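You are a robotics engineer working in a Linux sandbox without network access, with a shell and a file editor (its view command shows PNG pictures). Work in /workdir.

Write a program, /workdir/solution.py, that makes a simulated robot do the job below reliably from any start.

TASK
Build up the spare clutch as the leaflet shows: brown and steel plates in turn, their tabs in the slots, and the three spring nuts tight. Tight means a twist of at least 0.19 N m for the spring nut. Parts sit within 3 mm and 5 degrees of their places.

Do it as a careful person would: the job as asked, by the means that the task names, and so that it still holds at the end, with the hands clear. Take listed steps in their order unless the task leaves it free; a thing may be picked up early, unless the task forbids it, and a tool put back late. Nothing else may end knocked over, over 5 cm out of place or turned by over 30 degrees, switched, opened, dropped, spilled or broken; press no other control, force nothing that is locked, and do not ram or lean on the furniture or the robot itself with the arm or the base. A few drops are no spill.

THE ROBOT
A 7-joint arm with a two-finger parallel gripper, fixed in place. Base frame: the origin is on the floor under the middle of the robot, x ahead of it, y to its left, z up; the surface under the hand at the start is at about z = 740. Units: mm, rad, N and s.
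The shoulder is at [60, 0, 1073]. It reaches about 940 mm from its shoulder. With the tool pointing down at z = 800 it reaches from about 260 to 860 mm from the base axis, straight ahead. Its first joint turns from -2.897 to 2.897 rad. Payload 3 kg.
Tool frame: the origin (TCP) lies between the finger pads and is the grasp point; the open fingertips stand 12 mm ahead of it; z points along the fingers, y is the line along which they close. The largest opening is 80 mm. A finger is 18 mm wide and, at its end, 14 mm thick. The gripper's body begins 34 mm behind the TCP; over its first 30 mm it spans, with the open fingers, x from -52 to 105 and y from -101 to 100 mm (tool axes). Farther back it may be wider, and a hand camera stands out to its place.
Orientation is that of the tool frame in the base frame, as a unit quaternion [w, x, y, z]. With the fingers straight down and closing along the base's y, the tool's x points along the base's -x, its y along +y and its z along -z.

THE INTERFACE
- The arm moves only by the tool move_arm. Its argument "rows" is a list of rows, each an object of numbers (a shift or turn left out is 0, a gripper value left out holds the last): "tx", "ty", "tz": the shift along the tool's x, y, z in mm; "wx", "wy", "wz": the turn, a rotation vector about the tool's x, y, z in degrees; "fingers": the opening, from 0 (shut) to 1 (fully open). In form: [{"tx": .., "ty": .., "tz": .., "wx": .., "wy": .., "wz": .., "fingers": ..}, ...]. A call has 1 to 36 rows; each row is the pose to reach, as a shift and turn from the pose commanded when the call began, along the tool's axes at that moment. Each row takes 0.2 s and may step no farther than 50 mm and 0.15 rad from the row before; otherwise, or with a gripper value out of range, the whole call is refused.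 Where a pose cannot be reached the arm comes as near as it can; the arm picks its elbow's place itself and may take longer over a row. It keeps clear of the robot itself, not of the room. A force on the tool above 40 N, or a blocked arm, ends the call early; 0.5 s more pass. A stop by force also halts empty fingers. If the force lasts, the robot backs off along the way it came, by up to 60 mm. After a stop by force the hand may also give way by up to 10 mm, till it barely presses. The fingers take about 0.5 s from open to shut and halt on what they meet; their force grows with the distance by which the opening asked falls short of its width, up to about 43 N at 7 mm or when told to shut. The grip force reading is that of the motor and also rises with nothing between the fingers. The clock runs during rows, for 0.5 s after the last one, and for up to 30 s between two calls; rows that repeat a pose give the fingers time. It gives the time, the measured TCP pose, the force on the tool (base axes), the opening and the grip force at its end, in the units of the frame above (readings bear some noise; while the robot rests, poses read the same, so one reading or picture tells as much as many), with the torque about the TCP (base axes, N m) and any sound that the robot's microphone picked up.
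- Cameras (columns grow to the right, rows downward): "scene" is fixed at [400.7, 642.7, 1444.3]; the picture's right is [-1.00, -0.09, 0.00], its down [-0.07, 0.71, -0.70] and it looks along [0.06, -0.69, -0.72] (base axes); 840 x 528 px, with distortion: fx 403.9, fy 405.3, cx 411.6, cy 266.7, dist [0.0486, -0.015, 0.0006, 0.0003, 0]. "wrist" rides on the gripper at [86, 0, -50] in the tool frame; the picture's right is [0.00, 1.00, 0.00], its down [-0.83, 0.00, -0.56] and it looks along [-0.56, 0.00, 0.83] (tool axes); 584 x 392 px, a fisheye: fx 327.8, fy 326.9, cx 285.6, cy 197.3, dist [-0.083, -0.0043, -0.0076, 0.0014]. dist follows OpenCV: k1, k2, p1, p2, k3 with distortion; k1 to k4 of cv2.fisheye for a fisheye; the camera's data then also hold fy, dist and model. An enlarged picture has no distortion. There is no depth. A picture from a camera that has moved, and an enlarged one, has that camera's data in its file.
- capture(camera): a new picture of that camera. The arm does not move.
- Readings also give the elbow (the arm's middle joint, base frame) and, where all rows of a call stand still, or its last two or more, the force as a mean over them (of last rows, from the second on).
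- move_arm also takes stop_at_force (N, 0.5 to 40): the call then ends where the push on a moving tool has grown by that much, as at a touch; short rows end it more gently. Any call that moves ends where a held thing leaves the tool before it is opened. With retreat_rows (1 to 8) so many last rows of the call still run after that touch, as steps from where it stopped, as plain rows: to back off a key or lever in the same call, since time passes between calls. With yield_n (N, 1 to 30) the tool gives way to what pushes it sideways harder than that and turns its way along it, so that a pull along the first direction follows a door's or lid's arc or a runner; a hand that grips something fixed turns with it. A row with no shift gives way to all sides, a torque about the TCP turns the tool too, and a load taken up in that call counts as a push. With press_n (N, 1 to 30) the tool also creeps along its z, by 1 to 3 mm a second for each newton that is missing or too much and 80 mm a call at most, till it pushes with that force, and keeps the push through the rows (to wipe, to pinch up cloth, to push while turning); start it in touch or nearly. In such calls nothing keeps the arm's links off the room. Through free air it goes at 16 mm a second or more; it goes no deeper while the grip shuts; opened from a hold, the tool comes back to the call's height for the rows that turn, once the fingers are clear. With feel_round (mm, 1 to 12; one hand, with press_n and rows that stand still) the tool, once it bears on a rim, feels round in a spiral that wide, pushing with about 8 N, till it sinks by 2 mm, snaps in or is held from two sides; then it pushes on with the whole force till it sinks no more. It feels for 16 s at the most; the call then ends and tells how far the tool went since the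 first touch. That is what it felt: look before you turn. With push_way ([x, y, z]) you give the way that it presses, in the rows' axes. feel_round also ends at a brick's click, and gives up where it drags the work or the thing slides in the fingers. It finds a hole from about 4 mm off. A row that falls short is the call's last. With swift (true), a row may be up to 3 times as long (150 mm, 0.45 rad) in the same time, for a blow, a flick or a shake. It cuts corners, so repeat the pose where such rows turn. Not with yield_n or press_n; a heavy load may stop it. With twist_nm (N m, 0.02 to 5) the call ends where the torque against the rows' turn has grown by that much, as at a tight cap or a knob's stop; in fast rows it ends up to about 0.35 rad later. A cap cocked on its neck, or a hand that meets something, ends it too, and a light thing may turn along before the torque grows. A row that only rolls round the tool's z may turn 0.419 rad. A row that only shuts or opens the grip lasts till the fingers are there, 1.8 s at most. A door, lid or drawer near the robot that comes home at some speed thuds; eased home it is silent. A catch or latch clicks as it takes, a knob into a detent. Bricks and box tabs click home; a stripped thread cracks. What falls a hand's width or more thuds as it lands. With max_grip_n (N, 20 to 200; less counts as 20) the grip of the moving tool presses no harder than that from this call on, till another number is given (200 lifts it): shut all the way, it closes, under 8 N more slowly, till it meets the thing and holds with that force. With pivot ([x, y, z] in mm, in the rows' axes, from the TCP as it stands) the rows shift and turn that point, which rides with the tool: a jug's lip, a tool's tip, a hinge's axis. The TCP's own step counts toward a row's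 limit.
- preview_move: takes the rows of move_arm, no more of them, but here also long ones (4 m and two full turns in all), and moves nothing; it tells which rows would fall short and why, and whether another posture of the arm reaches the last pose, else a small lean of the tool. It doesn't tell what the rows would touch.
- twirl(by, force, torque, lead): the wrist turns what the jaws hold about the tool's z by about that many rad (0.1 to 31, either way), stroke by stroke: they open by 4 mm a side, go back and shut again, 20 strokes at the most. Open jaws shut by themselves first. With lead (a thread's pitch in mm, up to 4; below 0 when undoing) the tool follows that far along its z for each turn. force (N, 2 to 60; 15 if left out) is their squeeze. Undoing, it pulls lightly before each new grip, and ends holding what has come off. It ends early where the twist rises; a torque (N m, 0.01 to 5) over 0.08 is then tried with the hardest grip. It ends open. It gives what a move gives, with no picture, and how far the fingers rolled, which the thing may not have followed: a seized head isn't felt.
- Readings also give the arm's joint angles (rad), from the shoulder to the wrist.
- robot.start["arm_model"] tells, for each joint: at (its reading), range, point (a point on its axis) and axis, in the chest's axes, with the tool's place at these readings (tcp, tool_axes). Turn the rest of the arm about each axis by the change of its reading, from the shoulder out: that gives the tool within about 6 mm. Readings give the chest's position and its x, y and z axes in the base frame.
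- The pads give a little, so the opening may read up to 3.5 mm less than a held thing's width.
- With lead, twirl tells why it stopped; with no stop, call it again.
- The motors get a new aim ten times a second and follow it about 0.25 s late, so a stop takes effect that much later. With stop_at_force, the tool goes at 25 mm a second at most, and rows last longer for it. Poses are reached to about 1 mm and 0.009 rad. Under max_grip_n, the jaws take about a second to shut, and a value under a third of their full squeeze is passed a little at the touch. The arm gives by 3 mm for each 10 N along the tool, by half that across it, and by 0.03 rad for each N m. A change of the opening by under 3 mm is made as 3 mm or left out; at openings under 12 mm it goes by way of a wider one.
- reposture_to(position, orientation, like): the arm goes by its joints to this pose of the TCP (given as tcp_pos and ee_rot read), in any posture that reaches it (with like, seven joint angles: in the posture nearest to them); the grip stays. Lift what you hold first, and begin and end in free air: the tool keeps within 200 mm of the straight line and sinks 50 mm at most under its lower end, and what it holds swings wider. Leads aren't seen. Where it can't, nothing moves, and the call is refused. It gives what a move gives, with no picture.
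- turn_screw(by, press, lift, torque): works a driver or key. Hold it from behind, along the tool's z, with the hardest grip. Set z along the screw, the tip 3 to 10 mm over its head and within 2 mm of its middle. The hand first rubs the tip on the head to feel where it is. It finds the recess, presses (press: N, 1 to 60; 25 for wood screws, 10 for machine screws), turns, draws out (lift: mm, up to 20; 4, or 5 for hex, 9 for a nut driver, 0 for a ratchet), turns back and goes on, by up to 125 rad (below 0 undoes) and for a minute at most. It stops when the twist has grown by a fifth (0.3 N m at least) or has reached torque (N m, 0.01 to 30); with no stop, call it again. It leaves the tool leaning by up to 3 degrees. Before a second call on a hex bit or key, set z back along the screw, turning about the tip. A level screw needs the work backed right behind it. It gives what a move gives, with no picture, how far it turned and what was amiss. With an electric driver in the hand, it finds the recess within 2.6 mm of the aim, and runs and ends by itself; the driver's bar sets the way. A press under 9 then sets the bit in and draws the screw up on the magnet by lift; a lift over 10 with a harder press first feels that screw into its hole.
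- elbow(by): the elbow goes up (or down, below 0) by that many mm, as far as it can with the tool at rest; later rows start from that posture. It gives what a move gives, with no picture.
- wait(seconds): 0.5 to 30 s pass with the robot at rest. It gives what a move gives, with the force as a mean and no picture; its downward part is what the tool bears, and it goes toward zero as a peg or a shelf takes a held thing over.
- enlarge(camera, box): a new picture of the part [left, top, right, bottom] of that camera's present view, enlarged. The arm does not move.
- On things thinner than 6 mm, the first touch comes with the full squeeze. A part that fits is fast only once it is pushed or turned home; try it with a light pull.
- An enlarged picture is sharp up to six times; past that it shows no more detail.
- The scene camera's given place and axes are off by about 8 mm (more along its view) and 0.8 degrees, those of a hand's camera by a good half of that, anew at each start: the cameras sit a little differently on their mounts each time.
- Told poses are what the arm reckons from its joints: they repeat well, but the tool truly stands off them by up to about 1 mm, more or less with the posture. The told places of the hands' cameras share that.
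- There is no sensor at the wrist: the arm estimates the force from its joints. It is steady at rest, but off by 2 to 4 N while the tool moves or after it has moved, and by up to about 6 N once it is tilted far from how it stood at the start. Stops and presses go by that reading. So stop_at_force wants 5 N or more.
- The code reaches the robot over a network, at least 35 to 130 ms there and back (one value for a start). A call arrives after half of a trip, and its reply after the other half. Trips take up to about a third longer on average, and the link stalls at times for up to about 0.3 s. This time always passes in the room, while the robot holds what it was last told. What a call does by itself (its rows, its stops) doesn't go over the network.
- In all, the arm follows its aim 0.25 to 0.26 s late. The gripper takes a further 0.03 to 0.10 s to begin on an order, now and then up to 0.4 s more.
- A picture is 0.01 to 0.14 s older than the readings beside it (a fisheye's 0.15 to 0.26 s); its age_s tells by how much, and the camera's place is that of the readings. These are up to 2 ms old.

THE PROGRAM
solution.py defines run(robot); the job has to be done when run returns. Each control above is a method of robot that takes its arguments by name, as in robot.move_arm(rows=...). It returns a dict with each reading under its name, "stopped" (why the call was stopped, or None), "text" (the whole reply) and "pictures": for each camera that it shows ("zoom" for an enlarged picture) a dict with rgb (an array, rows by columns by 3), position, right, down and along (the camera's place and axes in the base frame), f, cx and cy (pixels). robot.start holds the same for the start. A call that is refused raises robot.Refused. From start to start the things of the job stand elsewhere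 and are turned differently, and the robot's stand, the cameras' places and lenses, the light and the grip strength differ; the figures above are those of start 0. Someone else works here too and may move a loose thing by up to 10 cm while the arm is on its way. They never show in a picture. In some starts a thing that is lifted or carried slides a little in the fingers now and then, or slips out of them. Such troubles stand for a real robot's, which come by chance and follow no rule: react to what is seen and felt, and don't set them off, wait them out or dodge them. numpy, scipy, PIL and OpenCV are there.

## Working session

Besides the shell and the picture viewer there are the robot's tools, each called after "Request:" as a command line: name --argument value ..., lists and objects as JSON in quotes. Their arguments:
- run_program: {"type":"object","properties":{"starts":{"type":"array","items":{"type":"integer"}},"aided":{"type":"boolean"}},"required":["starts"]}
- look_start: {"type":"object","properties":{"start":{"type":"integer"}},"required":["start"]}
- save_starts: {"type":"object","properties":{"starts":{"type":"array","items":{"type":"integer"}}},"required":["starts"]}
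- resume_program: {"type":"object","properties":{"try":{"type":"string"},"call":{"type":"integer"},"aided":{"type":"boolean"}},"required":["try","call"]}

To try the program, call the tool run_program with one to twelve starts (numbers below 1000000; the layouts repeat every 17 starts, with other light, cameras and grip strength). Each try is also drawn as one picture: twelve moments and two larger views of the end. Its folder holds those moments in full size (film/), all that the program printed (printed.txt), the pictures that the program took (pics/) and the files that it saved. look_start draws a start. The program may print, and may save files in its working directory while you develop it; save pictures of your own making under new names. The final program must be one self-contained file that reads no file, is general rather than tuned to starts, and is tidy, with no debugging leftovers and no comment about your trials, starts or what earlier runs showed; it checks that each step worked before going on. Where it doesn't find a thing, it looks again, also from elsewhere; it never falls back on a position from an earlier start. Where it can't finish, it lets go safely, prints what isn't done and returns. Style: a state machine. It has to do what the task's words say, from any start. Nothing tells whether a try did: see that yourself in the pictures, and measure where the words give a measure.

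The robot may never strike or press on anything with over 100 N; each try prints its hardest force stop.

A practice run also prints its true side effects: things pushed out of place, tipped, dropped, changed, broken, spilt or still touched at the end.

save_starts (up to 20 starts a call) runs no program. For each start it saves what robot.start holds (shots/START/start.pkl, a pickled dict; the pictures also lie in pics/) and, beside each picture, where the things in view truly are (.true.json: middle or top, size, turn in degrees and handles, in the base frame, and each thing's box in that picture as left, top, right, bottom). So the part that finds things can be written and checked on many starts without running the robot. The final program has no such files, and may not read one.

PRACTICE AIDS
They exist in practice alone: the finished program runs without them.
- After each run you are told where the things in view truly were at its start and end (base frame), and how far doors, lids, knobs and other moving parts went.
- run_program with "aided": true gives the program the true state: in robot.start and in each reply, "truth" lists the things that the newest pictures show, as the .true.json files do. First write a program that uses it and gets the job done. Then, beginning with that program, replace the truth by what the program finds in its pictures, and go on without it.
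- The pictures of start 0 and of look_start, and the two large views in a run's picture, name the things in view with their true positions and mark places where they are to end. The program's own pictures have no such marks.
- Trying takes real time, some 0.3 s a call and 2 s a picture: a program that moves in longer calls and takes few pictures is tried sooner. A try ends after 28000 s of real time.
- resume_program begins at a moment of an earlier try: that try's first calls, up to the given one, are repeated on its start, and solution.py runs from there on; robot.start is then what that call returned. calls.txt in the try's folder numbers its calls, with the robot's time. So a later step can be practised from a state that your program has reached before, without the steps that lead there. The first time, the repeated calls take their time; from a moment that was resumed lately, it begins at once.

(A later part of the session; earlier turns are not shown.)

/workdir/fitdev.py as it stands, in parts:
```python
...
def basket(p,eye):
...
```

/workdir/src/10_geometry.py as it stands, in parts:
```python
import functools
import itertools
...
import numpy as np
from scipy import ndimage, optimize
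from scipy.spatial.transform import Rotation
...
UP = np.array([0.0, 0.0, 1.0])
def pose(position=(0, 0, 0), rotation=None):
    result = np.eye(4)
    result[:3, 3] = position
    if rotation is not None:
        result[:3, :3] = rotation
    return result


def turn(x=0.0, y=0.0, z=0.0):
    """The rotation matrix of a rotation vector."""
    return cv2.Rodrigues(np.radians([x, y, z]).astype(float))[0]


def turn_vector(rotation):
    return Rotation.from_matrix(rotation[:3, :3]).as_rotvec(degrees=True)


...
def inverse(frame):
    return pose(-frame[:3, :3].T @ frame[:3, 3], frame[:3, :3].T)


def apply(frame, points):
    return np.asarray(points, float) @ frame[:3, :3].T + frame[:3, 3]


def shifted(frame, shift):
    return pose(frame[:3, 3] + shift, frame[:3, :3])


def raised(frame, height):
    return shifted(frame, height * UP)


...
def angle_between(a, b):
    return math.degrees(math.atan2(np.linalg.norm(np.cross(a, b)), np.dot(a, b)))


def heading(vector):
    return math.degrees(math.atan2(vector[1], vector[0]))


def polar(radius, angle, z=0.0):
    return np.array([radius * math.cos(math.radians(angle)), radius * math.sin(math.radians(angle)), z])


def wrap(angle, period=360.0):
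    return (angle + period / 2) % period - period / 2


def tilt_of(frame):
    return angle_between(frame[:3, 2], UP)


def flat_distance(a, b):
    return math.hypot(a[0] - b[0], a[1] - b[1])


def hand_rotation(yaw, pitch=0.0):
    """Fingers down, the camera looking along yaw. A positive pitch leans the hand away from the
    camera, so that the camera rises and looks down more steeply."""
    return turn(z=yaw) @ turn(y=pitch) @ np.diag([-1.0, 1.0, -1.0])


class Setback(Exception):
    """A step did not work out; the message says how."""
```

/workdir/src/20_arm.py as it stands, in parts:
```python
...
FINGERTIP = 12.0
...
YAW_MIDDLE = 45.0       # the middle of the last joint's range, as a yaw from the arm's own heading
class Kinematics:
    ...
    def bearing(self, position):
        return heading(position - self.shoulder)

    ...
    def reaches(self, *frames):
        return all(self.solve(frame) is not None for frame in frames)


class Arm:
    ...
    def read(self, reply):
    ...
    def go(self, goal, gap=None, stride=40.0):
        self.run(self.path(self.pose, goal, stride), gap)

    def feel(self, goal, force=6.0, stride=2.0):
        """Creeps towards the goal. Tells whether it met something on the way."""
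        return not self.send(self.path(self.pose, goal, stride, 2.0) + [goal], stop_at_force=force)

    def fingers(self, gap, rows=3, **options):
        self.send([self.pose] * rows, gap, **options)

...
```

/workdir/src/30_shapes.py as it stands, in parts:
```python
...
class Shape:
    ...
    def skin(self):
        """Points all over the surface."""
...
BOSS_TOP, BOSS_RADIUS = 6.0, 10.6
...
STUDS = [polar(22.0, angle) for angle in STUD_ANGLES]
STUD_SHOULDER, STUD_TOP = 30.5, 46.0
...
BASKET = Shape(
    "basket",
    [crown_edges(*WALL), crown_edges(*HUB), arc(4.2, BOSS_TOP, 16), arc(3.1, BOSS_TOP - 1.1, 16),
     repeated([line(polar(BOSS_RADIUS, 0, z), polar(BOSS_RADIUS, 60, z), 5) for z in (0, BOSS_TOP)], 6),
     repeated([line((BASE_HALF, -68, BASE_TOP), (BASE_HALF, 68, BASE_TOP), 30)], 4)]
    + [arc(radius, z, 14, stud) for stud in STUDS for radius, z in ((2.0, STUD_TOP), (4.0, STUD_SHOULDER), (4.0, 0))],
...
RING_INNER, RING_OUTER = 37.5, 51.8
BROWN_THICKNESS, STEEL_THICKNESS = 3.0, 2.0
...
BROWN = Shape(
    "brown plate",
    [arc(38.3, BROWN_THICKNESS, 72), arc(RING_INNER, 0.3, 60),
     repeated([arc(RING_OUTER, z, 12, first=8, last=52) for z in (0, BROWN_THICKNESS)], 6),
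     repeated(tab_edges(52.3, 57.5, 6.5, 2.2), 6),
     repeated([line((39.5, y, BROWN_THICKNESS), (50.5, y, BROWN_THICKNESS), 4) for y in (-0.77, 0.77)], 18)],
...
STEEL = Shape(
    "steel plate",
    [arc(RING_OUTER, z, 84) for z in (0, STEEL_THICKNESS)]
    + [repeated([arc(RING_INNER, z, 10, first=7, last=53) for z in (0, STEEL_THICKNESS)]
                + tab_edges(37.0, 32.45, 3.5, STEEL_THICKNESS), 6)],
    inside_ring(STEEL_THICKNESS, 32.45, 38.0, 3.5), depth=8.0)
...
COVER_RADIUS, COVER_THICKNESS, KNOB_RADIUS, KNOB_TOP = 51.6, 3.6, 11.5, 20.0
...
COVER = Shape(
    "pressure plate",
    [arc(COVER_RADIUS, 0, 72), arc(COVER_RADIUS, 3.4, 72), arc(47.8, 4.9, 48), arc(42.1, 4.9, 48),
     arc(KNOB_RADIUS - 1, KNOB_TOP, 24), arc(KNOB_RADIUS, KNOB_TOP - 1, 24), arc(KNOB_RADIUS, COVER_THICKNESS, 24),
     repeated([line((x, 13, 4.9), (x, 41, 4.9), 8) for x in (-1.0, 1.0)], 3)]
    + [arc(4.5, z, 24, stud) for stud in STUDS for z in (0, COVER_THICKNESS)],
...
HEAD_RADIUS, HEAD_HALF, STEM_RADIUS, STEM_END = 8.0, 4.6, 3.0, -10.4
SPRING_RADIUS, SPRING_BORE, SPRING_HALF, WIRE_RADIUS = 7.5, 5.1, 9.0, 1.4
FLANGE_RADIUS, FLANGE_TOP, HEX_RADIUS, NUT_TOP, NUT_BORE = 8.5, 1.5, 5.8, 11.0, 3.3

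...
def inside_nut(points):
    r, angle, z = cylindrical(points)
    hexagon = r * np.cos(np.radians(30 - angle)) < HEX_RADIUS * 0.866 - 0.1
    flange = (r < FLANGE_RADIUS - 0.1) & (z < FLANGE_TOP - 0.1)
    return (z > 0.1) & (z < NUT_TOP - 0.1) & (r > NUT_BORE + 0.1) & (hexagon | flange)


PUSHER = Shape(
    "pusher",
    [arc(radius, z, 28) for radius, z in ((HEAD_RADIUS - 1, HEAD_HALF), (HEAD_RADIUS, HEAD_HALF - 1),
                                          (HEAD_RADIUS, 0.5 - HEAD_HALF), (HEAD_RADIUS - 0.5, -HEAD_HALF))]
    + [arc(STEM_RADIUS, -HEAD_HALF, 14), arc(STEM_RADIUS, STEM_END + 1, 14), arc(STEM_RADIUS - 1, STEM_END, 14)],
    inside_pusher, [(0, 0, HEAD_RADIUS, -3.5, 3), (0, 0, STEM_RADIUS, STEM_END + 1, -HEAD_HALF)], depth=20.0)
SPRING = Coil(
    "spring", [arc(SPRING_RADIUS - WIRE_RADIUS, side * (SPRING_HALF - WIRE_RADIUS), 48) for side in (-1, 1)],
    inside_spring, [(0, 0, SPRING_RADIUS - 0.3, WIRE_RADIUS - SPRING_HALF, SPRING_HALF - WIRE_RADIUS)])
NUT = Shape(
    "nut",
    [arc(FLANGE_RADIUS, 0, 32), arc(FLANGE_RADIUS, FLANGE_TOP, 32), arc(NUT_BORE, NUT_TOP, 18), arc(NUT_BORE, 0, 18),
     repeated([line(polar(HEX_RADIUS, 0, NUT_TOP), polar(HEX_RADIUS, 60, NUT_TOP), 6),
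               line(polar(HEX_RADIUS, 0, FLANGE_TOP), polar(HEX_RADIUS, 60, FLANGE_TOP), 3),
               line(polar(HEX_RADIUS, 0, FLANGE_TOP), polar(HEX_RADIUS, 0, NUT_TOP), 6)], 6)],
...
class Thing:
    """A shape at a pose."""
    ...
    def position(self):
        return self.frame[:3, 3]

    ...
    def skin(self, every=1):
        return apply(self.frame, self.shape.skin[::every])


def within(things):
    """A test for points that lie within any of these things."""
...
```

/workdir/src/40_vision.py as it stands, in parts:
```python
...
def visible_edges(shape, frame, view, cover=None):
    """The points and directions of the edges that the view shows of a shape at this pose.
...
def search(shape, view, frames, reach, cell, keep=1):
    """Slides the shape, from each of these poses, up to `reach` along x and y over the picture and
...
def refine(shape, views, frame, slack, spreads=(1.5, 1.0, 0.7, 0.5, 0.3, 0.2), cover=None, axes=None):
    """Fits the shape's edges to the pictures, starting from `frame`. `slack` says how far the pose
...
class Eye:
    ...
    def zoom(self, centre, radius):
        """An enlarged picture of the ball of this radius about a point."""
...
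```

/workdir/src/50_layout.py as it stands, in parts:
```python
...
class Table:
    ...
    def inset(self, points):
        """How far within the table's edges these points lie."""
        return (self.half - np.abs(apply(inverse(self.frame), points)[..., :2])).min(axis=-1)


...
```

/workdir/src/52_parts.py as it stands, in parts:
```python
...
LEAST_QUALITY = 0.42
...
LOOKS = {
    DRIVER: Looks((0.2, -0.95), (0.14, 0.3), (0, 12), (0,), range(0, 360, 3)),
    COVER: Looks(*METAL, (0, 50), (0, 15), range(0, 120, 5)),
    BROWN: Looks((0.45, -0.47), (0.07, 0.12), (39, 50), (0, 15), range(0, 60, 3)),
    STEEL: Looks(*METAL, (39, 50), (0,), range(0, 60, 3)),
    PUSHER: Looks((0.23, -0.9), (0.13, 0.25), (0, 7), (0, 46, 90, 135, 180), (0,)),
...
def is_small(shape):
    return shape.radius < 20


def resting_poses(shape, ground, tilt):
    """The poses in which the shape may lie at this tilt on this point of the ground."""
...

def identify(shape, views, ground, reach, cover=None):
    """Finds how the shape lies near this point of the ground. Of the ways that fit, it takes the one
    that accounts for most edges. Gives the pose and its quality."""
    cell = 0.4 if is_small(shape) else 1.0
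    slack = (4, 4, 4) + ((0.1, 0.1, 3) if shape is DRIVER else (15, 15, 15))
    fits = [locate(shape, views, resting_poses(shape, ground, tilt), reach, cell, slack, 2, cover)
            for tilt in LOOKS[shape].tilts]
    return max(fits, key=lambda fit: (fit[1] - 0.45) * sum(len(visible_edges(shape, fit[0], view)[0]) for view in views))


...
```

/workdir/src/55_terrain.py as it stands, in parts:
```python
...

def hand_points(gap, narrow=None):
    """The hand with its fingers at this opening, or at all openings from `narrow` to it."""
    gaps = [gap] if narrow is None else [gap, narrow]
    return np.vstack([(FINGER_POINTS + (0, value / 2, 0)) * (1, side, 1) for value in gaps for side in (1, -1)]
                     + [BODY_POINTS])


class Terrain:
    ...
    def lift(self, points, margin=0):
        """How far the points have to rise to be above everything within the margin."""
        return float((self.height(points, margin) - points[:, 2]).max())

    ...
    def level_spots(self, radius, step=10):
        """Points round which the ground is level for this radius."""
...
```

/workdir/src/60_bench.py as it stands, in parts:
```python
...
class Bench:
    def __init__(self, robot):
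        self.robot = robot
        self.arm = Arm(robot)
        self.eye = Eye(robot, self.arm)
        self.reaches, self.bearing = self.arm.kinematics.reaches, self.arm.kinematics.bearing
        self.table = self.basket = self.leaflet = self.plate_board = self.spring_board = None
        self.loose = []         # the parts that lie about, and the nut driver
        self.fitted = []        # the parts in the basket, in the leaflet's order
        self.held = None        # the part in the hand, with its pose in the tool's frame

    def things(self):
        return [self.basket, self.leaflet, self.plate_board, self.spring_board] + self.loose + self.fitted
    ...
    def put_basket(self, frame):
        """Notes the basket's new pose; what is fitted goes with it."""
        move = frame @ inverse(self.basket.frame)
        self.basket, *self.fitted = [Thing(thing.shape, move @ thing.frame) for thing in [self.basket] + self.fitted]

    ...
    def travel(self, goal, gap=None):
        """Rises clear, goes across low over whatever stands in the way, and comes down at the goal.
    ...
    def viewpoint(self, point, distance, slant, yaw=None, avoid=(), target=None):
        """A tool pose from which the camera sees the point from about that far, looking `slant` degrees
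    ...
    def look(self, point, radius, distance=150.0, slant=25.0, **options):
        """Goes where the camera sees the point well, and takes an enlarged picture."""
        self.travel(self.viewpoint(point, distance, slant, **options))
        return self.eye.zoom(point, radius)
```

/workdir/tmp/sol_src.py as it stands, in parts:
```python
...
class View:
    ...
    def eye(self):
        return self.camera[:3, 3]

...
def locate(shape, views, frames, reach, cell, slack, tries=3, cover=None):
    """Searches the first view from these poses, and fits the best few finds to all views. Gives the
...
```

```bash
cd /workdir && cat > src/70_plan.py <<'EOF'
# ----------------------------------------------------------------------------------------------
# Choosing how to take a part and how to put it down
# ----------------------------------------------------------------------------------------------

RING_MIDDLE = (RING_INNER + RING_OUTER) / 2
STACK = 3 * BROWN_THICKNESS + 2 * STEEL_THICKNESS
SPRING_FOOT = STACK + COVER_THICKNESS
THREAD_START, NUT_SEAT = 40.0, SPRING_FOOT + 2 * SPRING_HALF

# The leaflet's steps: each part and its seat in the basket's frame.
STEPS = ([Thing(PUSHER, pose((BOSS_TOP + HEAD_HALF) * UP))]
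         + [Thing(shape, pose(height * UP)) for shape, height in
            ((BROWN, 0), (STEEL, 3), (BROWN, 5), (STEEL, 8), (BROWN, 10), (COVER, STACK))]
         + [Thing(SPRING, pose(stud + (SPRING_FOOT + SPRING_HALF) * UP)) for stud in STUDS]
         + [Thing(NUT, pose(stud + THREAD_START * UP)) for stud in STUDS])

RINGS = (BROWN, STEEL)
GRIP_SYMMETRY = {BROWN: 60, STEEL: 60, COVER: 120, PUSHER: 15, SPRING: 15, NUT: 60}
SEAT_SYMMETRY = {**GRIP_SYMMETRY, NUT: 15}
RESTING_TILTS = {BROWN: (0,), STEEL: (0,), COVER: (0,), PUSHER: (46, 90), SPRING: (0, 90), NUT: (0, 105)}
ROOM_COST = {-1: math.inf, 0: 6.0, 1: 3.0, 2: 1.2, 4: 0.3, 8: 0.0, 16: 0.0}
RELEASE = 8.0           # by how much the fingers open to let go


class Grip:
    """A way to take a part: the tool's pose in the part's frame, the part's width between the pads, the
    opening with which to come, and how awkward all that is."""

    def __init__(self, tool, width, opening, cost):
        self.tool, self.width, self.opening, self.cost = tool, width, opening, cost
        self.slant = angle_between(tool[:3, 2], -UP)


def pinches_flange(tool):
    """Whether pads at this pose in the nut's frame would close on its flange rather than its flats."""
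    chord = np.outer(np.linspace(-7, 7, 15), np.cross(tool[:3, 1], UP))
    x, _, z = apply(inverse(tool), np.vstack([chord, chord + FLANGE_TOP * UP])).T
    return bool(((abs(x) < 10.2) & (z < FINGERTIP + 1.2)).any())


@functools.cache
def grips_of(shape):
    """The grips on a part, for one of the turns about its axis that are alike."""
    offsets, depths, slants = (0, -3, 3, -5.5, 5.5), {3.5: 0.0, 2.0: 0.8}, range(-180, 180, 10)
    if shape in RINGS:
        places = [(polar(RING_MIDDLE, 30 + aside), 30 + aside + side, RING_OUTER - RING_INNER, abs(aside) / 10)
                  for aside in (0, -10, 10) for side in (90, -90)]
        offsets, depths, slants = (0,), {3.0: 0.0, 1.5: 2.0, -0.7: 6.0}, range(-20, 21, 10)
    elif shape is COVER:
        places = [(12.5 * UP, spin, 2 * KNOB_RADIUS, 0.0) for spin in range(0, 120, 15)]
        slants = range(-40, 41, 10)
    elif shape is NUT:
        places = [(7.0 * UP, 0, HEX_FLATS, 0.0)] + [(FLANGE_TOP / 2 * UP, spin, 2 * FLANGE_RADIUS, 3.0)
                                                    for spin in range(0, 60, 15)]
    else:
        places = [(0 * UP, 0, 2 * (HEAD_RADIUS if shape is PUSHER else SPRING_RADIUS), 0.0)]
    grips = []
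    for (point, spin, width, cost), slant, offset, depth in itertools.product(places, slants, offsets, depths):
        tool = pose(point, hand_rotation(spin, slant)) @ pose((-offset, 0, depth - FINGERTIP))
        if width != HEX_FLATS or not pinches_flange(tool):
            grips += [Grip(tool, width, width + spare, cost + extra + abs(offset) / 6 + depths[depth])
                      for spare, extra in ((14.0, 0.0), (8.0, 1.5))]
    return grips


def spins(frame, step):
    return [frame @ pose(rotation=turn(z=spin)) for spin in range(0, 360, step)]


def posture_cost(bench, tool):
    """Least for a hand that points down, with the wrist in the middle of its range."""
    pitch, roll = math.degrees(math.atan2(tool[2, 0], -tool[2, 2])), math.degrees(math.asin(np.clip(tool[2, 1], -1, 1)))
    if not (-36 < pitch < 52 and abs(roll) < 26):
        return math.inf
    swing = wrap(heading(tool[:3, 1]) - 90 - bench.bearing(tool[:3, 3]) - YAW_MIDDLE / 2)
    return abs(pitch) / 25 + abs(roll) / 10 + abs(swing) / 150


def cheapest(options, further, feasible=lambda option: True):
    """Of pairs of a cost and an option, the feasible one that costs least with its further cost."""
    best = (math.inf, None)
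    for cost, option in sorted(options, key=lambda pair: pair[0]):
        if cost >= best[0]:
            break
        cost += further(option)
        if cost < best[0] and feasible(option):
            best = (cost, option)
    return best


def plan_seating(bench, step, hold, width):
    """How to bring a part, held like this, to its seat: the cost, and the turn of the seat about its
    axis with the height over it from which the part is let go."""
    terrain, points = bench.terrain(), hand_points(width + RELEASE, width)
    options = []
    for spin in spins(np.eye(4), SEAT_SYMMETRY[step.shape]):
        tool = bench.basket.frame @ step.frame @ spin @ inverse(hold)
        cost = posture_cost(bench, tool)
        if cost < math.inf:
            drop = max(0.0, terrain.lift(apply(tool, points)) + 1.0)
            if drop < (28.0 if step.shape in RINGS else 2.5):
                options.append((cost + drop / 4, (raised(tool, drop), spin, drop)))
    cost, option = cheapest(options, lambda option: ROOM_COST[terrain.room(apply(option[0], points))],
                            lambda option: bench.reaches(option[0], raised(option[0], 45)))
    return cost, option and option[1:]


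def plan_laying(hold, shape, width):
    """How to lay a part, held like this, on level ground so that it comes to rest as nearly upright as
    can be: the cost, and the hand's pitch with the tool's height over the ground."""
    hand, part = hand_points(width + RELEASE), apply(hold, shape.skin[::9])
    options = []
    for pitch in (0, -10, 10, -20, 20, -31, 30, 40, 47):
        upward = hand_rotation(0, pitch)[2]
        tilt = angle_between(hold[:3, 2], upward)
        tilt = min(tilt, 180 - tilt) if shape is SPRING else tilt
        height = max(-(part @ upward).min(), 1.5 - (hand @ upward).min())
        drop = height + (part @ upward).min()
        options += [(rest / 5 + abs(tilt - rest) / 5 + abs(pitch) / 40 + drop, (pitch, height))
                    for rest in RESTING_TILTS[shape] if abs(tilt - rest) < 24 and drop < 5]
    return min(options, key=lambda pair: pair[0], default=(math.inf, None))


def plan_pick(bench, part, sequel, *without):
    """The best grip on a part as it lies and the tool's pose for it, or None. `sequel` gives the cost
    of what is to follow with a grip."""
    beside, around = bench.terrain(part, *without), bench.terrain(*without)
    sequel = functools.cache(sequel)
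    options = []
    for frame, grip in itertools.product(spins(part.frame, GRIP_SYMMETRY[part.shape]), grips_of(part.shape)):
        tool = frame @ grip.tool
        cost = grip.cost + posture_cost(bench, tool) if tool[2, 2] < -0.55 else math.inf
        if cost < math.inf and sequel(grip) < math.inf:
            options.append((cost + sequel(grip), (grip, tool)))

    def crowding(option):
        grip, tool = option
        room = around.room(apply(tool, hand_points(grip.opening)))
        return ROOM_COST[room if room < 0 else min(room, beside.room(apply(tool, hand_points(grip.width))))]

    return cheapest(options, crowding, lambda option: bench.reaches(option[1], raised(option[1], 45)))[1]


def plan_to_fit(bench, part, step, *without):
    return plan_pick(bench, part, lambda grip: grip.slant / 20 + plan_seating(
        bench, step, inverse(grip.tool), grip.width)[0] if grip.slant < 45 else math.inf, *without)


def plan_to_lay(bench, part, *without):
    return plan_pick(bench, part, lambda grip: plan_laying(inverse(grip.tool), part.shape, grip.width)[0], *without)


def plan_parking(bench):
    """The tool's pose at which to lay the held part on a free and handy spot."""
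    arm, held, terrain = bench.arm, bench.held, bench.terrain()
    _, laying = plan_laying(held.frame, held.shape, arm.gap)
    pitch, height = laying or (0, max(FINGERTIP + 1.5, held.skin()[:, 2].max()))
    hand = hand_points(arm.gap + RELEASE)
    for margin in (60, 35, 10):
        spots = terrain.level_spots(held.shape.radius + margin)
        spots = spots[bench.table.inset(spots) > held.shape.radius + 50]
        costs = (np.linalg.norm(spots - arm.position, axis=1) / 200
                 + abs(np.linalg.norm((spots - arm.kinematics.shoulder)[:, :2], axis=1) - 520) / 100)
        options = []
        for index, swing in itertools.product(np.argsort(costs)[:120:4], range(-90, 151, 30)):
            rotation = hand_rotation(bench.bearing(spots[index]) + swing, pitch)
            tool = pose(spots[index] + height * UP - (rotation @ held.position) * (1, 1, 0), rotation)
            options.append((costs[index] + abs(swing) / 150, tool))
        _, tool = cheapest(options, lambda tool: 0.0 if terrain.room(apply(tool, hand), 0.3) >= 8 else math.inf,
                           lambda tool: bench.reaches(tool, raised(tool, 45)))
        if tool is not None:
            return tool
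    raise Setback("there is no free spot for the %s" % held.shape.name)


def lies_on(upper, lower):
    """Whether one thing lies over another, so that the other cannot be lifted straight up."""
    if flat_distance(upper.position, lower.position) > upper.shape.radius + lower.shape.radius:
        return False
    above, below = upper.skin(3), lower.skin(3)
    distances, nearest = spatial.cKDTree(above[:, :2]).query(below[:, :2], distance_upper_bound=0.8)
    shared = np.isfinite(distances)
    return shared.sum() > 12 and np.mean(above[nearest[shared], 2] - below[shared, 2]) > 0


EOF
cat > src/80_hands.py <<'EOF'
# ----------------------------------------------------------------------------------------------
# Handling the parts
# ----------------------------------------------------------------------------------------------

HARD_GRIP, SOFT_GRIP = 200, 20
TOUCH = 7.0             # the force that counts as a touch, N


class Lost(Setback):
    """A part is not where it was thought to be."""


def misfit(shape, a, b):
    """How far apart two poses of a shape are, in mm and in degrees, turns that don't matter left out."""
    angle = angle_between(a[:3, 2], b[:3, 2])
    if shape in RINGS or shape is COVER:
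        angle = max(angle, abs(wrap(heading((inverse(a) @ b)[:3, 0]), GRIP_SYMMETRY[shape])))
    return np.linalg.norm(a[:3, 3] - b[:3, 3]), angle


def inspect(bench, part):
    """Looks closely at a loose part from two sides, and gives it with the pose at which it lies."""
    shape, terrain = part.shape, bench.terrain(part)
    radius, distance, slant = (26, 150, 28) if is_small(shape) else (78, 200, 20)
    ground = np.r_[part.position[:2], terrain.height(part.position + polar(LOOKS[shape].radii[0], 45))]
    ground[2] = min(ground[2], part.position[2])
    views = []
    for _ in range(2):
        views.append(bench.look(part.position, radius, distance, slant, avoid=[view.eye for view in views], target=part))
    frame, quality = identify(shape, views, ground, 14, terrain.buries, part.frame)
    debug('inspect', views, [(shape, frame)], quality, terrain.buries)  # DEV
    if quality < LEAST_QUALITY:
        raise Lost("the %s is not where it was" % shape.name)
    return Thing(shape, frame)


def pick(bench, part, grip, tool):
    """Takes the part, after a last look from just above it."""
    arm, shape, terrain = bench.arm, part.shape, bench.terrain(part)
    bench.travel(raised(tool, 35), grip.opening)
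    view = bench.eye.zoom(part.position, shape.radius + 12)
    frame, quality = refine(shape, [view], part.frame, (1, 1, 0.5, 1, 1, 1), cover=terrain.buries)
    debug('pregrasp', [view], [(shape, frame)], quality, terrain.buries)  # DEV
    if quality < 0.8 * LEAST_QUALITY or misfit(shape, frame, part.frame)[0] > 3:
        raise Lost("the %s has moved" % shape.name)
    tool = shifted(tool, frame[:3, 3] - part.position)
    part_frame = pose(frame[:3, 3], part.frame[:3, :3])
    arm.go(raised(tool, 22))
    flush = shape in RINGS and apply(grip.tool, FINGERTIP * UP)[2] > 0
    arm.feel(raised(tool, -3.0 * flush), TOUCH)
    if arm.position[2] > tool[2, 3] + 2.5:
        raise Lost("the fingers met something on their way to the %s" % shape.name)
    arm.fingers(0, max_grip_n=SOFT_GRIP if shape is SPRING else HARD_GRIP)
    print('   grip', shape.name, 'gap', arm.gap, 'of', grip.width, 'slant', round(grip.slant), 'tilt', round(angle_between(tool[:3, 2], -UP)), 'short', round(arm.position[2] - tool[2, 3], 1))  # DEV
    if not -3.5 < arm.gap - grip.width < 2.0:
        arm.fingers(grip.opening)
        raise Lost("the fingers missed the %s" % shape.name)
    bench.loose.remove(part)
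    bench.held, bench.held_width = Thing(shape, inverse(arm.pose) @ part_frame), grip.width
    lift_off(bench, 30)
    sight_held(bench)


def lift_off(bench, height):
    bench.arm.go(raised(bench.arm.pose, height), stride=15.0)


def sight_held(bench):
    """Measures how the part lies in the fingers. Gives the picture."""
    arm, shape = bench.arm, bench.held.shape
    if arm.gap < bench.held_width - 4.0:
        raise Lost("the %s slipped out of the fingers" % shape.name)
    expected = arm.pose @ bench.held.frame
    view = bench.eye.zoom(expected[:3, 3], shape.radius + 14)
    slack, axes = (2, 1, 2, 3, 6, 3), arm.pose[:3, :3]
    best = refine(shape, [view], expected, slack, axes=axes)
    if best[1] < 0.6:
        pad = arm.pose @ pose(6 * UP)
        frames = [pad @ pose((0, 0, slide), turn(y=swing)) @ inverse(pad) @ expected
                  for slide in (0, -4, 4, 8) for swing in (0, -8, 8, -16, 16, -26, 26, -38, 38)]
        found = search(shape, view, frames, 12, 0.4 if is_small(shape) else 0.8, 4)
        best = max([best] + [refine(shape, [view], frame, slack, axes=axes) for _, frame in found], key=lambda fit: fit[1])
    debug('held', [view], [(shape, best[0])], best[1])  # DEV
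    print('      moved in hand', np.round(inverse(arm.pose)[:3, :3] @ (best[0] - expected)[:3, 3], 2), np.round(inverse(arm.pose)[:3, :3] @ turn_vector(best[0] @ inverse(expected)), 1), 'gap', arm.gap)  # DEV
    if best[1] < 0.8 * LEAST_QUALITY:
        raise Setback("the %s is not to be made out in the fingers" % shape.name)
    bench.held = Thing(shape, inverse(arm.pose) @ best[0])
    return view


def sight_basket(bench, view=None, *hiding):
    """Measures where the basket stands, as seen from where the hand is now."""
    view = view or bench.eye.zoom(apply(bench.basket.frame, 18 * UP), 66)
    held = [Thing(bench.held.shape, view.tool @ bench.held.frame)] if bench.held else []
    cover = within(bench.fitted[-8:] + held + list(hiding))
    frame, quality = refine(BASKET, [view], bench.basket.frame, (2, 2, 1, 0.1, 0.1, 1), cover=cover)
    if quality < 0.55:
        frames = [bench.basket.frame @ pose(rotation=turn(z=yaw)) for yaw in range(-12, 13, 3)]
        frame, quality = locate(BASKET, [view], frames, 20, 1.0, (3, 3, 1, 0.1, 0.1, 2), 3, cover)
    debug('basket', [view], [(BASKET, frame)], quality, cover)  # DEV
    if quality < 0.5:
        raise BasketLost("the basket is not where it was")
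    bench.put_basket(pose(frame[:3, 3], turn(z=heading(frame[:, 0]))))
    return view


class BasketLost(Setback):
    """The basket is not where it was thought to be."""


def let_go(bench):
    """Opens the fingers and draws them straight up."""
    bench.arm.fingers(bench.arm.gap + RELEASE + 1)
    bench.held = None
    lift_off(bench, 45)


def bring_to_seat(bench, step):
    """Puts the held part on its seat. Tells whether that can be done as it lies in the fingers."""
    arm, shape = bench.arm, step.shape
    entry = bench.terrain().lift(apply(bench.basket.frame @ step.frame, shape.skin), 4) + 2.5
    over_studs = STUD_TOP + 4 - apply(step.frame, shape.skin)[:, 2].min()
    arrived = False
    for _ in range(8):
        _, plan = plan_seating(bench, step, bench.held.frame, bench.held_width)
        if plan is None:
            return False
        spin, drop = plan
        seat = bench.basket.frame @ step.frame @ spin
        tool, low = seat @ inverse(bench.held.frame), max(entry, drop)
        off, askew = misfit(shape, raised(seat, low), arm.pose @ bench.held.frame)
        turned = angle_between(tool[:3, 1], arm.pose[:3, 1]) > 8
        print('      to seat: off %.2f askew %.2f drop %.1f entry %.1f' % (off, askew, drop, entry))  # DEV
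        if arrived and off < (1.0 if low > drop else 0.6) and askew < (3.0 if is_small(shape) else 1.0):
            break
        if not arrived or turned:
            bench.travel(raised(tool, max(low, over_studs)))
        else:
            arm.go(raised(tool, low), stride=8.0)
        arrived = True
        view = sight_held(bench)
        sight_basket(bench, None if is_small(shape) else view)
    if low > drop:
        arm.go(raised(tool, low), stride=8.0)
        arm.feel(raised(tool, drop - 1.5), TOUCH)
        short = arm.position[2] - raised(tool, drop)[2, 3]
        print('      seated short by %.1f' % short, arm.force, arm.reply['stopped'] is not None)  # DEV
        if short > 2.5:
            lift_off(bench, low - short + 2)
            raise Setback("the %s caught on its way to its seat" % shape.name)
    let_go(bench)
    return True


def check_seated(bench, step):
    """Looks into the basket. Gives the part as it lies at its seat, or None if it doesn't."""
    shape, seat = step.shape, bench.basket.frame @ step.frame
    bench.travel(bench.viewpoint(seat[:3, 3], 170, 20, heading(-bench.arm.pose[:3, 0])))
    view = sight_basket(bench, None, Thing(shape, seat))
    seat = bench.basket.frame @ step.frame
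    if is_small(shape):
        view = bench.eye.zoom(seat[:3, 3], 24)
    cover = within([bench.basket] + bench.fitted[6:])
    frames = [seat @ pose(rotation=turn(z=spin)) for spin in (range(0, 60, 6) if shape is NUT else (0,))]
    frame = pose(seat[:3, 3], search(shape, view, frames, 2, 0.4)[0][1][:3, :3])
    frame, quality = refine(shape, [view], frame, (1, 1, 1, 2, 2, 2), cover=cover)
    off, askew = misfit(shape, seat, frame)
    debug('check', [view], [(shape, frame)], quality, cover)  # DEV
    print('      check off %.2f askew %.2f' % (off, askew), (inverse(seat) @ frame)[:3, 3].round(2))  # DEV
    if quality < 0.4 or off > 2.8 or askew > 5:
        return None
    return Thing(shape, frame if shape is NUT else seat)


def park(bench):
    """Lays the held part on a free spot. Gives it as it is expected to lie there."""
    arm = bench.arm
    bench.travel(raised(plan_parking(bench), 30))
    sight_held(bench)
    tool = plan_parking(bench)
    bench.travel(raised(tool, 12))
    arm.feel(raised(tool, 0.5), TOUCH)
    part = Thing(bench.held.shape, arm.pose @ bench.held.frame)
    bench.loose.append(part)
    let_go(bench)
    return part


EOF
python3 - <<'EOF'
s=open('/workdir/src/10_geometry.py').read()
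s=s.replace('from scipy import ndimage, optimize','from scipy import ndimage, optimize, spatial').replace('import functools','import collections\nimport functools')
open('/workdir/src/10_geometry.py','w').write(s)
s=open('/workdir/src/30_shapes.py').read()
s=s.replace('FLANGE_RADIUS, FLANGE_TOP, HEX_RADIUS, NUT_TOP, NUT_BORE = 8.5, 1.5, 5.8, 11.0, 3.3','FLANGE_RADIUS, FLANGE_TOP, HEX_RADIUS, HEX_FLATS, NUT_TOP, NUT_BORE = 8.5, 1.5, 5.8, 10.0, 11.0, 3.3').replace('< HEX_RADIUS * 0.866 - 0.1','< HEX_FLATS / 2 - 0.1')
open('/workdir/src/30_shapes.py','w').write(s)
s=open('/workdir/src/52_parts.py').read()
s=s.replace('def identify(shape, views, ground, reach, cover=None):','def identify(shape, views, ground, reach, cover=None, likely=None):')
s=s.replace('''    fits = [locate(shape, views, resting_poses(shape, ground, tilt), reach, cell, slack, 2, cover)
            for tilt in LOOKS[shape].tilts]
    return max(fits, key=lambda fit: (fit[1] - 0.45) * sum(len(visible_edges(shape, fit[0], view)[0]) for view in views))
''','''    guesses = [resting_poses(shape, ground, tilt) for tilt in LOOKS[shape].tilts] + [[likely]] * (likely is not None)
    fits = [locate(shape, views, frames, reach, cell, slack, 2, cover) for frames in guesses]
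    frame, quality = max(fits, key=lambda fit: (fit[1] - 0.35) * sum(
        len(visible_edges(shape, fit[0], view)[0]) for view in views))
    if shape is SPRING and tilt_of(frame) > 90:
        frame = frame @ pose(rotation=turn(x=180))
    return frame, quality
''').replace('(fit[1] - 0.35)','(fit[1] - 0.45)')
open('/workdir/src/52_parts.py','w').write(s)
s=open('/workdir/src/55_terrain.py').read()
s=s.replace('def hand_points(gap, narrow=None):','@functools.lru_cache(maxsize=32)\ndef hand_points(gap, narrow=None):')
open('/workdir/src/55_terrain.py','w').write(s)
s=open('/workdir/src/60_bench.py').read()
s=s.replace('''        self.held = None        # the part in the hand, with its pose in the tool's frame
''','''        self.held = None        # the part in the hand, with its pose in the tool's frame
        self.held_width = 0.0
''')
open('/workdir/src/60_bench.py','w').write(s)
EOF
grep -n "twist\|torque" runs/013_start0/printed.txt | head -5; cat runs/014_start0/printed.txt | head -50 | cut -c1-150
```

```text
1:{'by': 4.0, 'force': 20, 'torque': 0.05, 'lead': 1.0} rolled 1.257 strokes 3 the twist at the wrist rose to the torque asked for [591.9   1.3 834. ] t 301.4 [(-180.0, [572.0, -10.0, 785.0]), (-7.0, [591.0, 2.0, 823.0])] []
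3:{'by': 4.0, 'force': 20, 'torque': 0.08, 'lead': 1.0} rolled 1.536 strokes 3 the twist at the wrist rose to the torque asked for [591.8   1.6 832.9] t 326.7 [(-180.0, [572.0, -10.0, 785.0]), (-17.0, [591.0, 2.0, 823.0])] []
5:{'by': 4.0, 'force': 20, 'torque': 0.12, 'lead': 1.0} rolled 1.955 strokes 3 the twist at the wrist rose to the torque asked for [591.3   1.1 833.3] t 351.2 [(-180.0, [572.0, -10.0, 785.0]), (-26.0, [591.0, 2.0, 823.0])] []
7:{'by': 4.0, 'force': 20, 'torque': 0.16, 'lead': 1.0} rolled 3.997 strokes 4 None [591.4   1.2 833.5] t 394.9 [(-180.0, [572.0, -10.0, 785.0]), (-26.0, [591.0, 2.0, 823.0])] []
9:{'by': 4.0, 'force': 20, 'torque': 0.2, 'lead': 1.0} rolled 1.955 strokes 4 the twist at the wrist rose to the torque asked for [591.2   1.2 833.7] t 434.1 [(-180.0, [572.0, -10.0, 785.0]), (-34.0, [591.0, 2.0, 823.0])] []
air th 0.05 step 2 turned 0.5 Tz -0.1 -0.07 gap 0.0 nut 64.0 -> 64.0 STOP []
air th 0.05 step 6 turned 14.7 Tz 0.02 0.03 gap 0.0 nut 64.0 -> 64.0 STOP []
air th 0.08 step 2 turned 40.1 Tz 0.02 -0.03 gap 0.0 nut 64.0 -> 64.0  []
air th 0.08 step 6 turned 36.3 Tz 0.2 -0.04 gap 0.0 nut 64.0 -> 64.0  []
air th 0.1 step 2 turned 39.8 Tz 0.08 -0.08 gap 0.0 nut 64.0 -> 64.0  []
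air th 0.1 step 6 turned 20.6 Tz -0.07 -0.11 gap 0.0 nut 64.0 -> 64.0 STOP []
air th 0.12 step 2 turned 24.8 Tz 0.01 -0.06 gap 0.0 nut 64.0 -> 64.0 STOP []
air th 0.12 step 6 turned 35.8 Tz -0.08 -0.06 gap 0.0 nut 64.0 -> 64.0  []
air th 0.15 step 2 turned 39.8 Tz -0.01 0.06 gap 0.0 nut 64.0 -> 64.0  []
air th 0.15 step 6 turned 36.1 Tz 0.09 -0.1 gap 0.0 nut 64.0 -> 64.0  []
air th 0.2 step 2 turned 39.8 Tz 0.12 -0.01 gap 0.0 nut 64.0 -> 64.0  []
air th 0.2 step 6 turned 35.9 Tz 0.11 -0.07 gap 0.0 nut 64.0 -> 64.0  []
nut th None step 6 turned 59.9 Tz -0.14 -0.07 gap 9.3 nut 64.0 -> 4.0  []
nut th 0.1 step 1 turned 2.1 Tz -0.01 -0.06 gap 9.3 nut 4.0 -> 2.0 STOP []
nut th 0.15 step 1 turned 4.1 Tz -0.04 0.07 gap 9.3 nut 2.0 -> -2.0 STOP []
nut th 0.2 step 1 turned 29.5 Tz 0.11 0.17 gap 9.3 nut -2.0 -> -30.0  []
nut th 0.25 step 1 turned 2.1 Tz -0.01 0.17 gap 9.3 nut -30.0 -> -30.0 STOP []
nut th 0.3 step 1 turned 2.1 Tz 0.03 -0.07 gap 9.3 nut -30.0 -> -30.0 STOP []
nut th 0.35 step 1 turned 4.3 Tz 0.01 0.24 gap 9.3 nut -30.0 -> -31.0 STOP []
nut th 0.4 step 1 turned 14.6 Tz -0.03 0.19 gap 9.6 nut -31.0 -> -37.0 STOP []
nut th 0.5 step 1 turned 29.7 Tz -0.02 0.09 gap 10.6 nut -37.0 -> -39.0  []
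nut th None step 3 turned -29.6 Tz -0.11 -0.21 gap 9.3 nut -39.0 -> -13.0  []
nut th None step 3 turned -17.8 Tz -0.02 0.07 gap 9.3 nut -13.0 -> 3.0  []
nut th 0.1 step 3 turned 11.4 Tz 0.0 0.0 gap 9.3 nut 3.0 -> -9.0 STOP []
nut th 0.15 step 3 turned 20.3 Tz 0.01 0.1 gap 9.3 nut -9.0 -> -28.0 STOP []
nut th 0.2 step 3 turned 2.0 Tz -0.05 -0.1 gap 9.3 nut -28.0 -> -30.0 STOP []
nut th 0.25 step 3 turned 3.0 Tz -0.05 -0.14 gap 9.3 nut -30.0 -> -32.0 STOP []
nut th 0.3 step 3 turned 7.9 Tz 0.09 0.13 gap 9.3 nut -32.0 -> -36.0 STOP []
nut th 0.35 step 3 turned 3.9 Tz -0.1 0.0 gap 9.3 nut -36.0 -> -36.0 STOP []
nut th 0.4 step 3 turned 30.1 Tz 0.08 0.04 gap 10.6 nut -36.0 -> -38.0  []
nut th 0.5 step 3 turned 30.1 Tz 0.06 -0.01 gap 10.6 nut -38.0 -> -38.0  []
nut th None step 3 turned -30.1 Tz 0.1 -0.01 gap 9.3 nut -38.0 -> -11.0  []
nut th None step 3 turned -17.8 Tz -0.2 -0.05 gap 9.3 nut -11.0 -> 6.0  []
nut th 0.1 step 8 turned 23.7 Tz 0.0 0.01 gap 9.3 nut 6.0 -> -17.0 STOP []
nut th 0.15 step 8 turned 0.9 Tz -0.15 -0.09 gap 9.3 nut -17.0 -> -18.0 STOP []
nut th 0.2 step 8 turned 2.8 Tz -0.09 -0.12 gap 9.3 nut -18.0 -> -21.0 STOP []
nut th 0.25 step 8 turned 14.5 Tz -0.07 -0.29 gap 9.3 nut -21.0 -> -34.0 STOP []
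nut th 0.3 step 8 turned 6.3 Tz -0.02 0.14 gap 9.3 nut -34.0 -> -38.0 STOP []
nut th 0.35 step 8 turned 23.8 Tz -0.03 0.1 gap 10.2 nut -38.0 -> -38.0  []
nut th 0.4 step 8 turned 3.3 Tz -0.14 0.08 gap 9.3 nut -38.0 -> -38.0 STOP []
nut th 0.5 step 8 turned 23.9 Tz 0.14 0.08 gap 10.2 nut -38.0 -> -38.0  []
nut th None step 3 turned -29.8 Tz -0.08 -0.25 gap 9.3 nut -38.0 -> -12.0  []
nut th None step 3 turned -18.0 Tz 0.06 -0.06 gap 9.3 nut -12.0 -> 4.0  []
```

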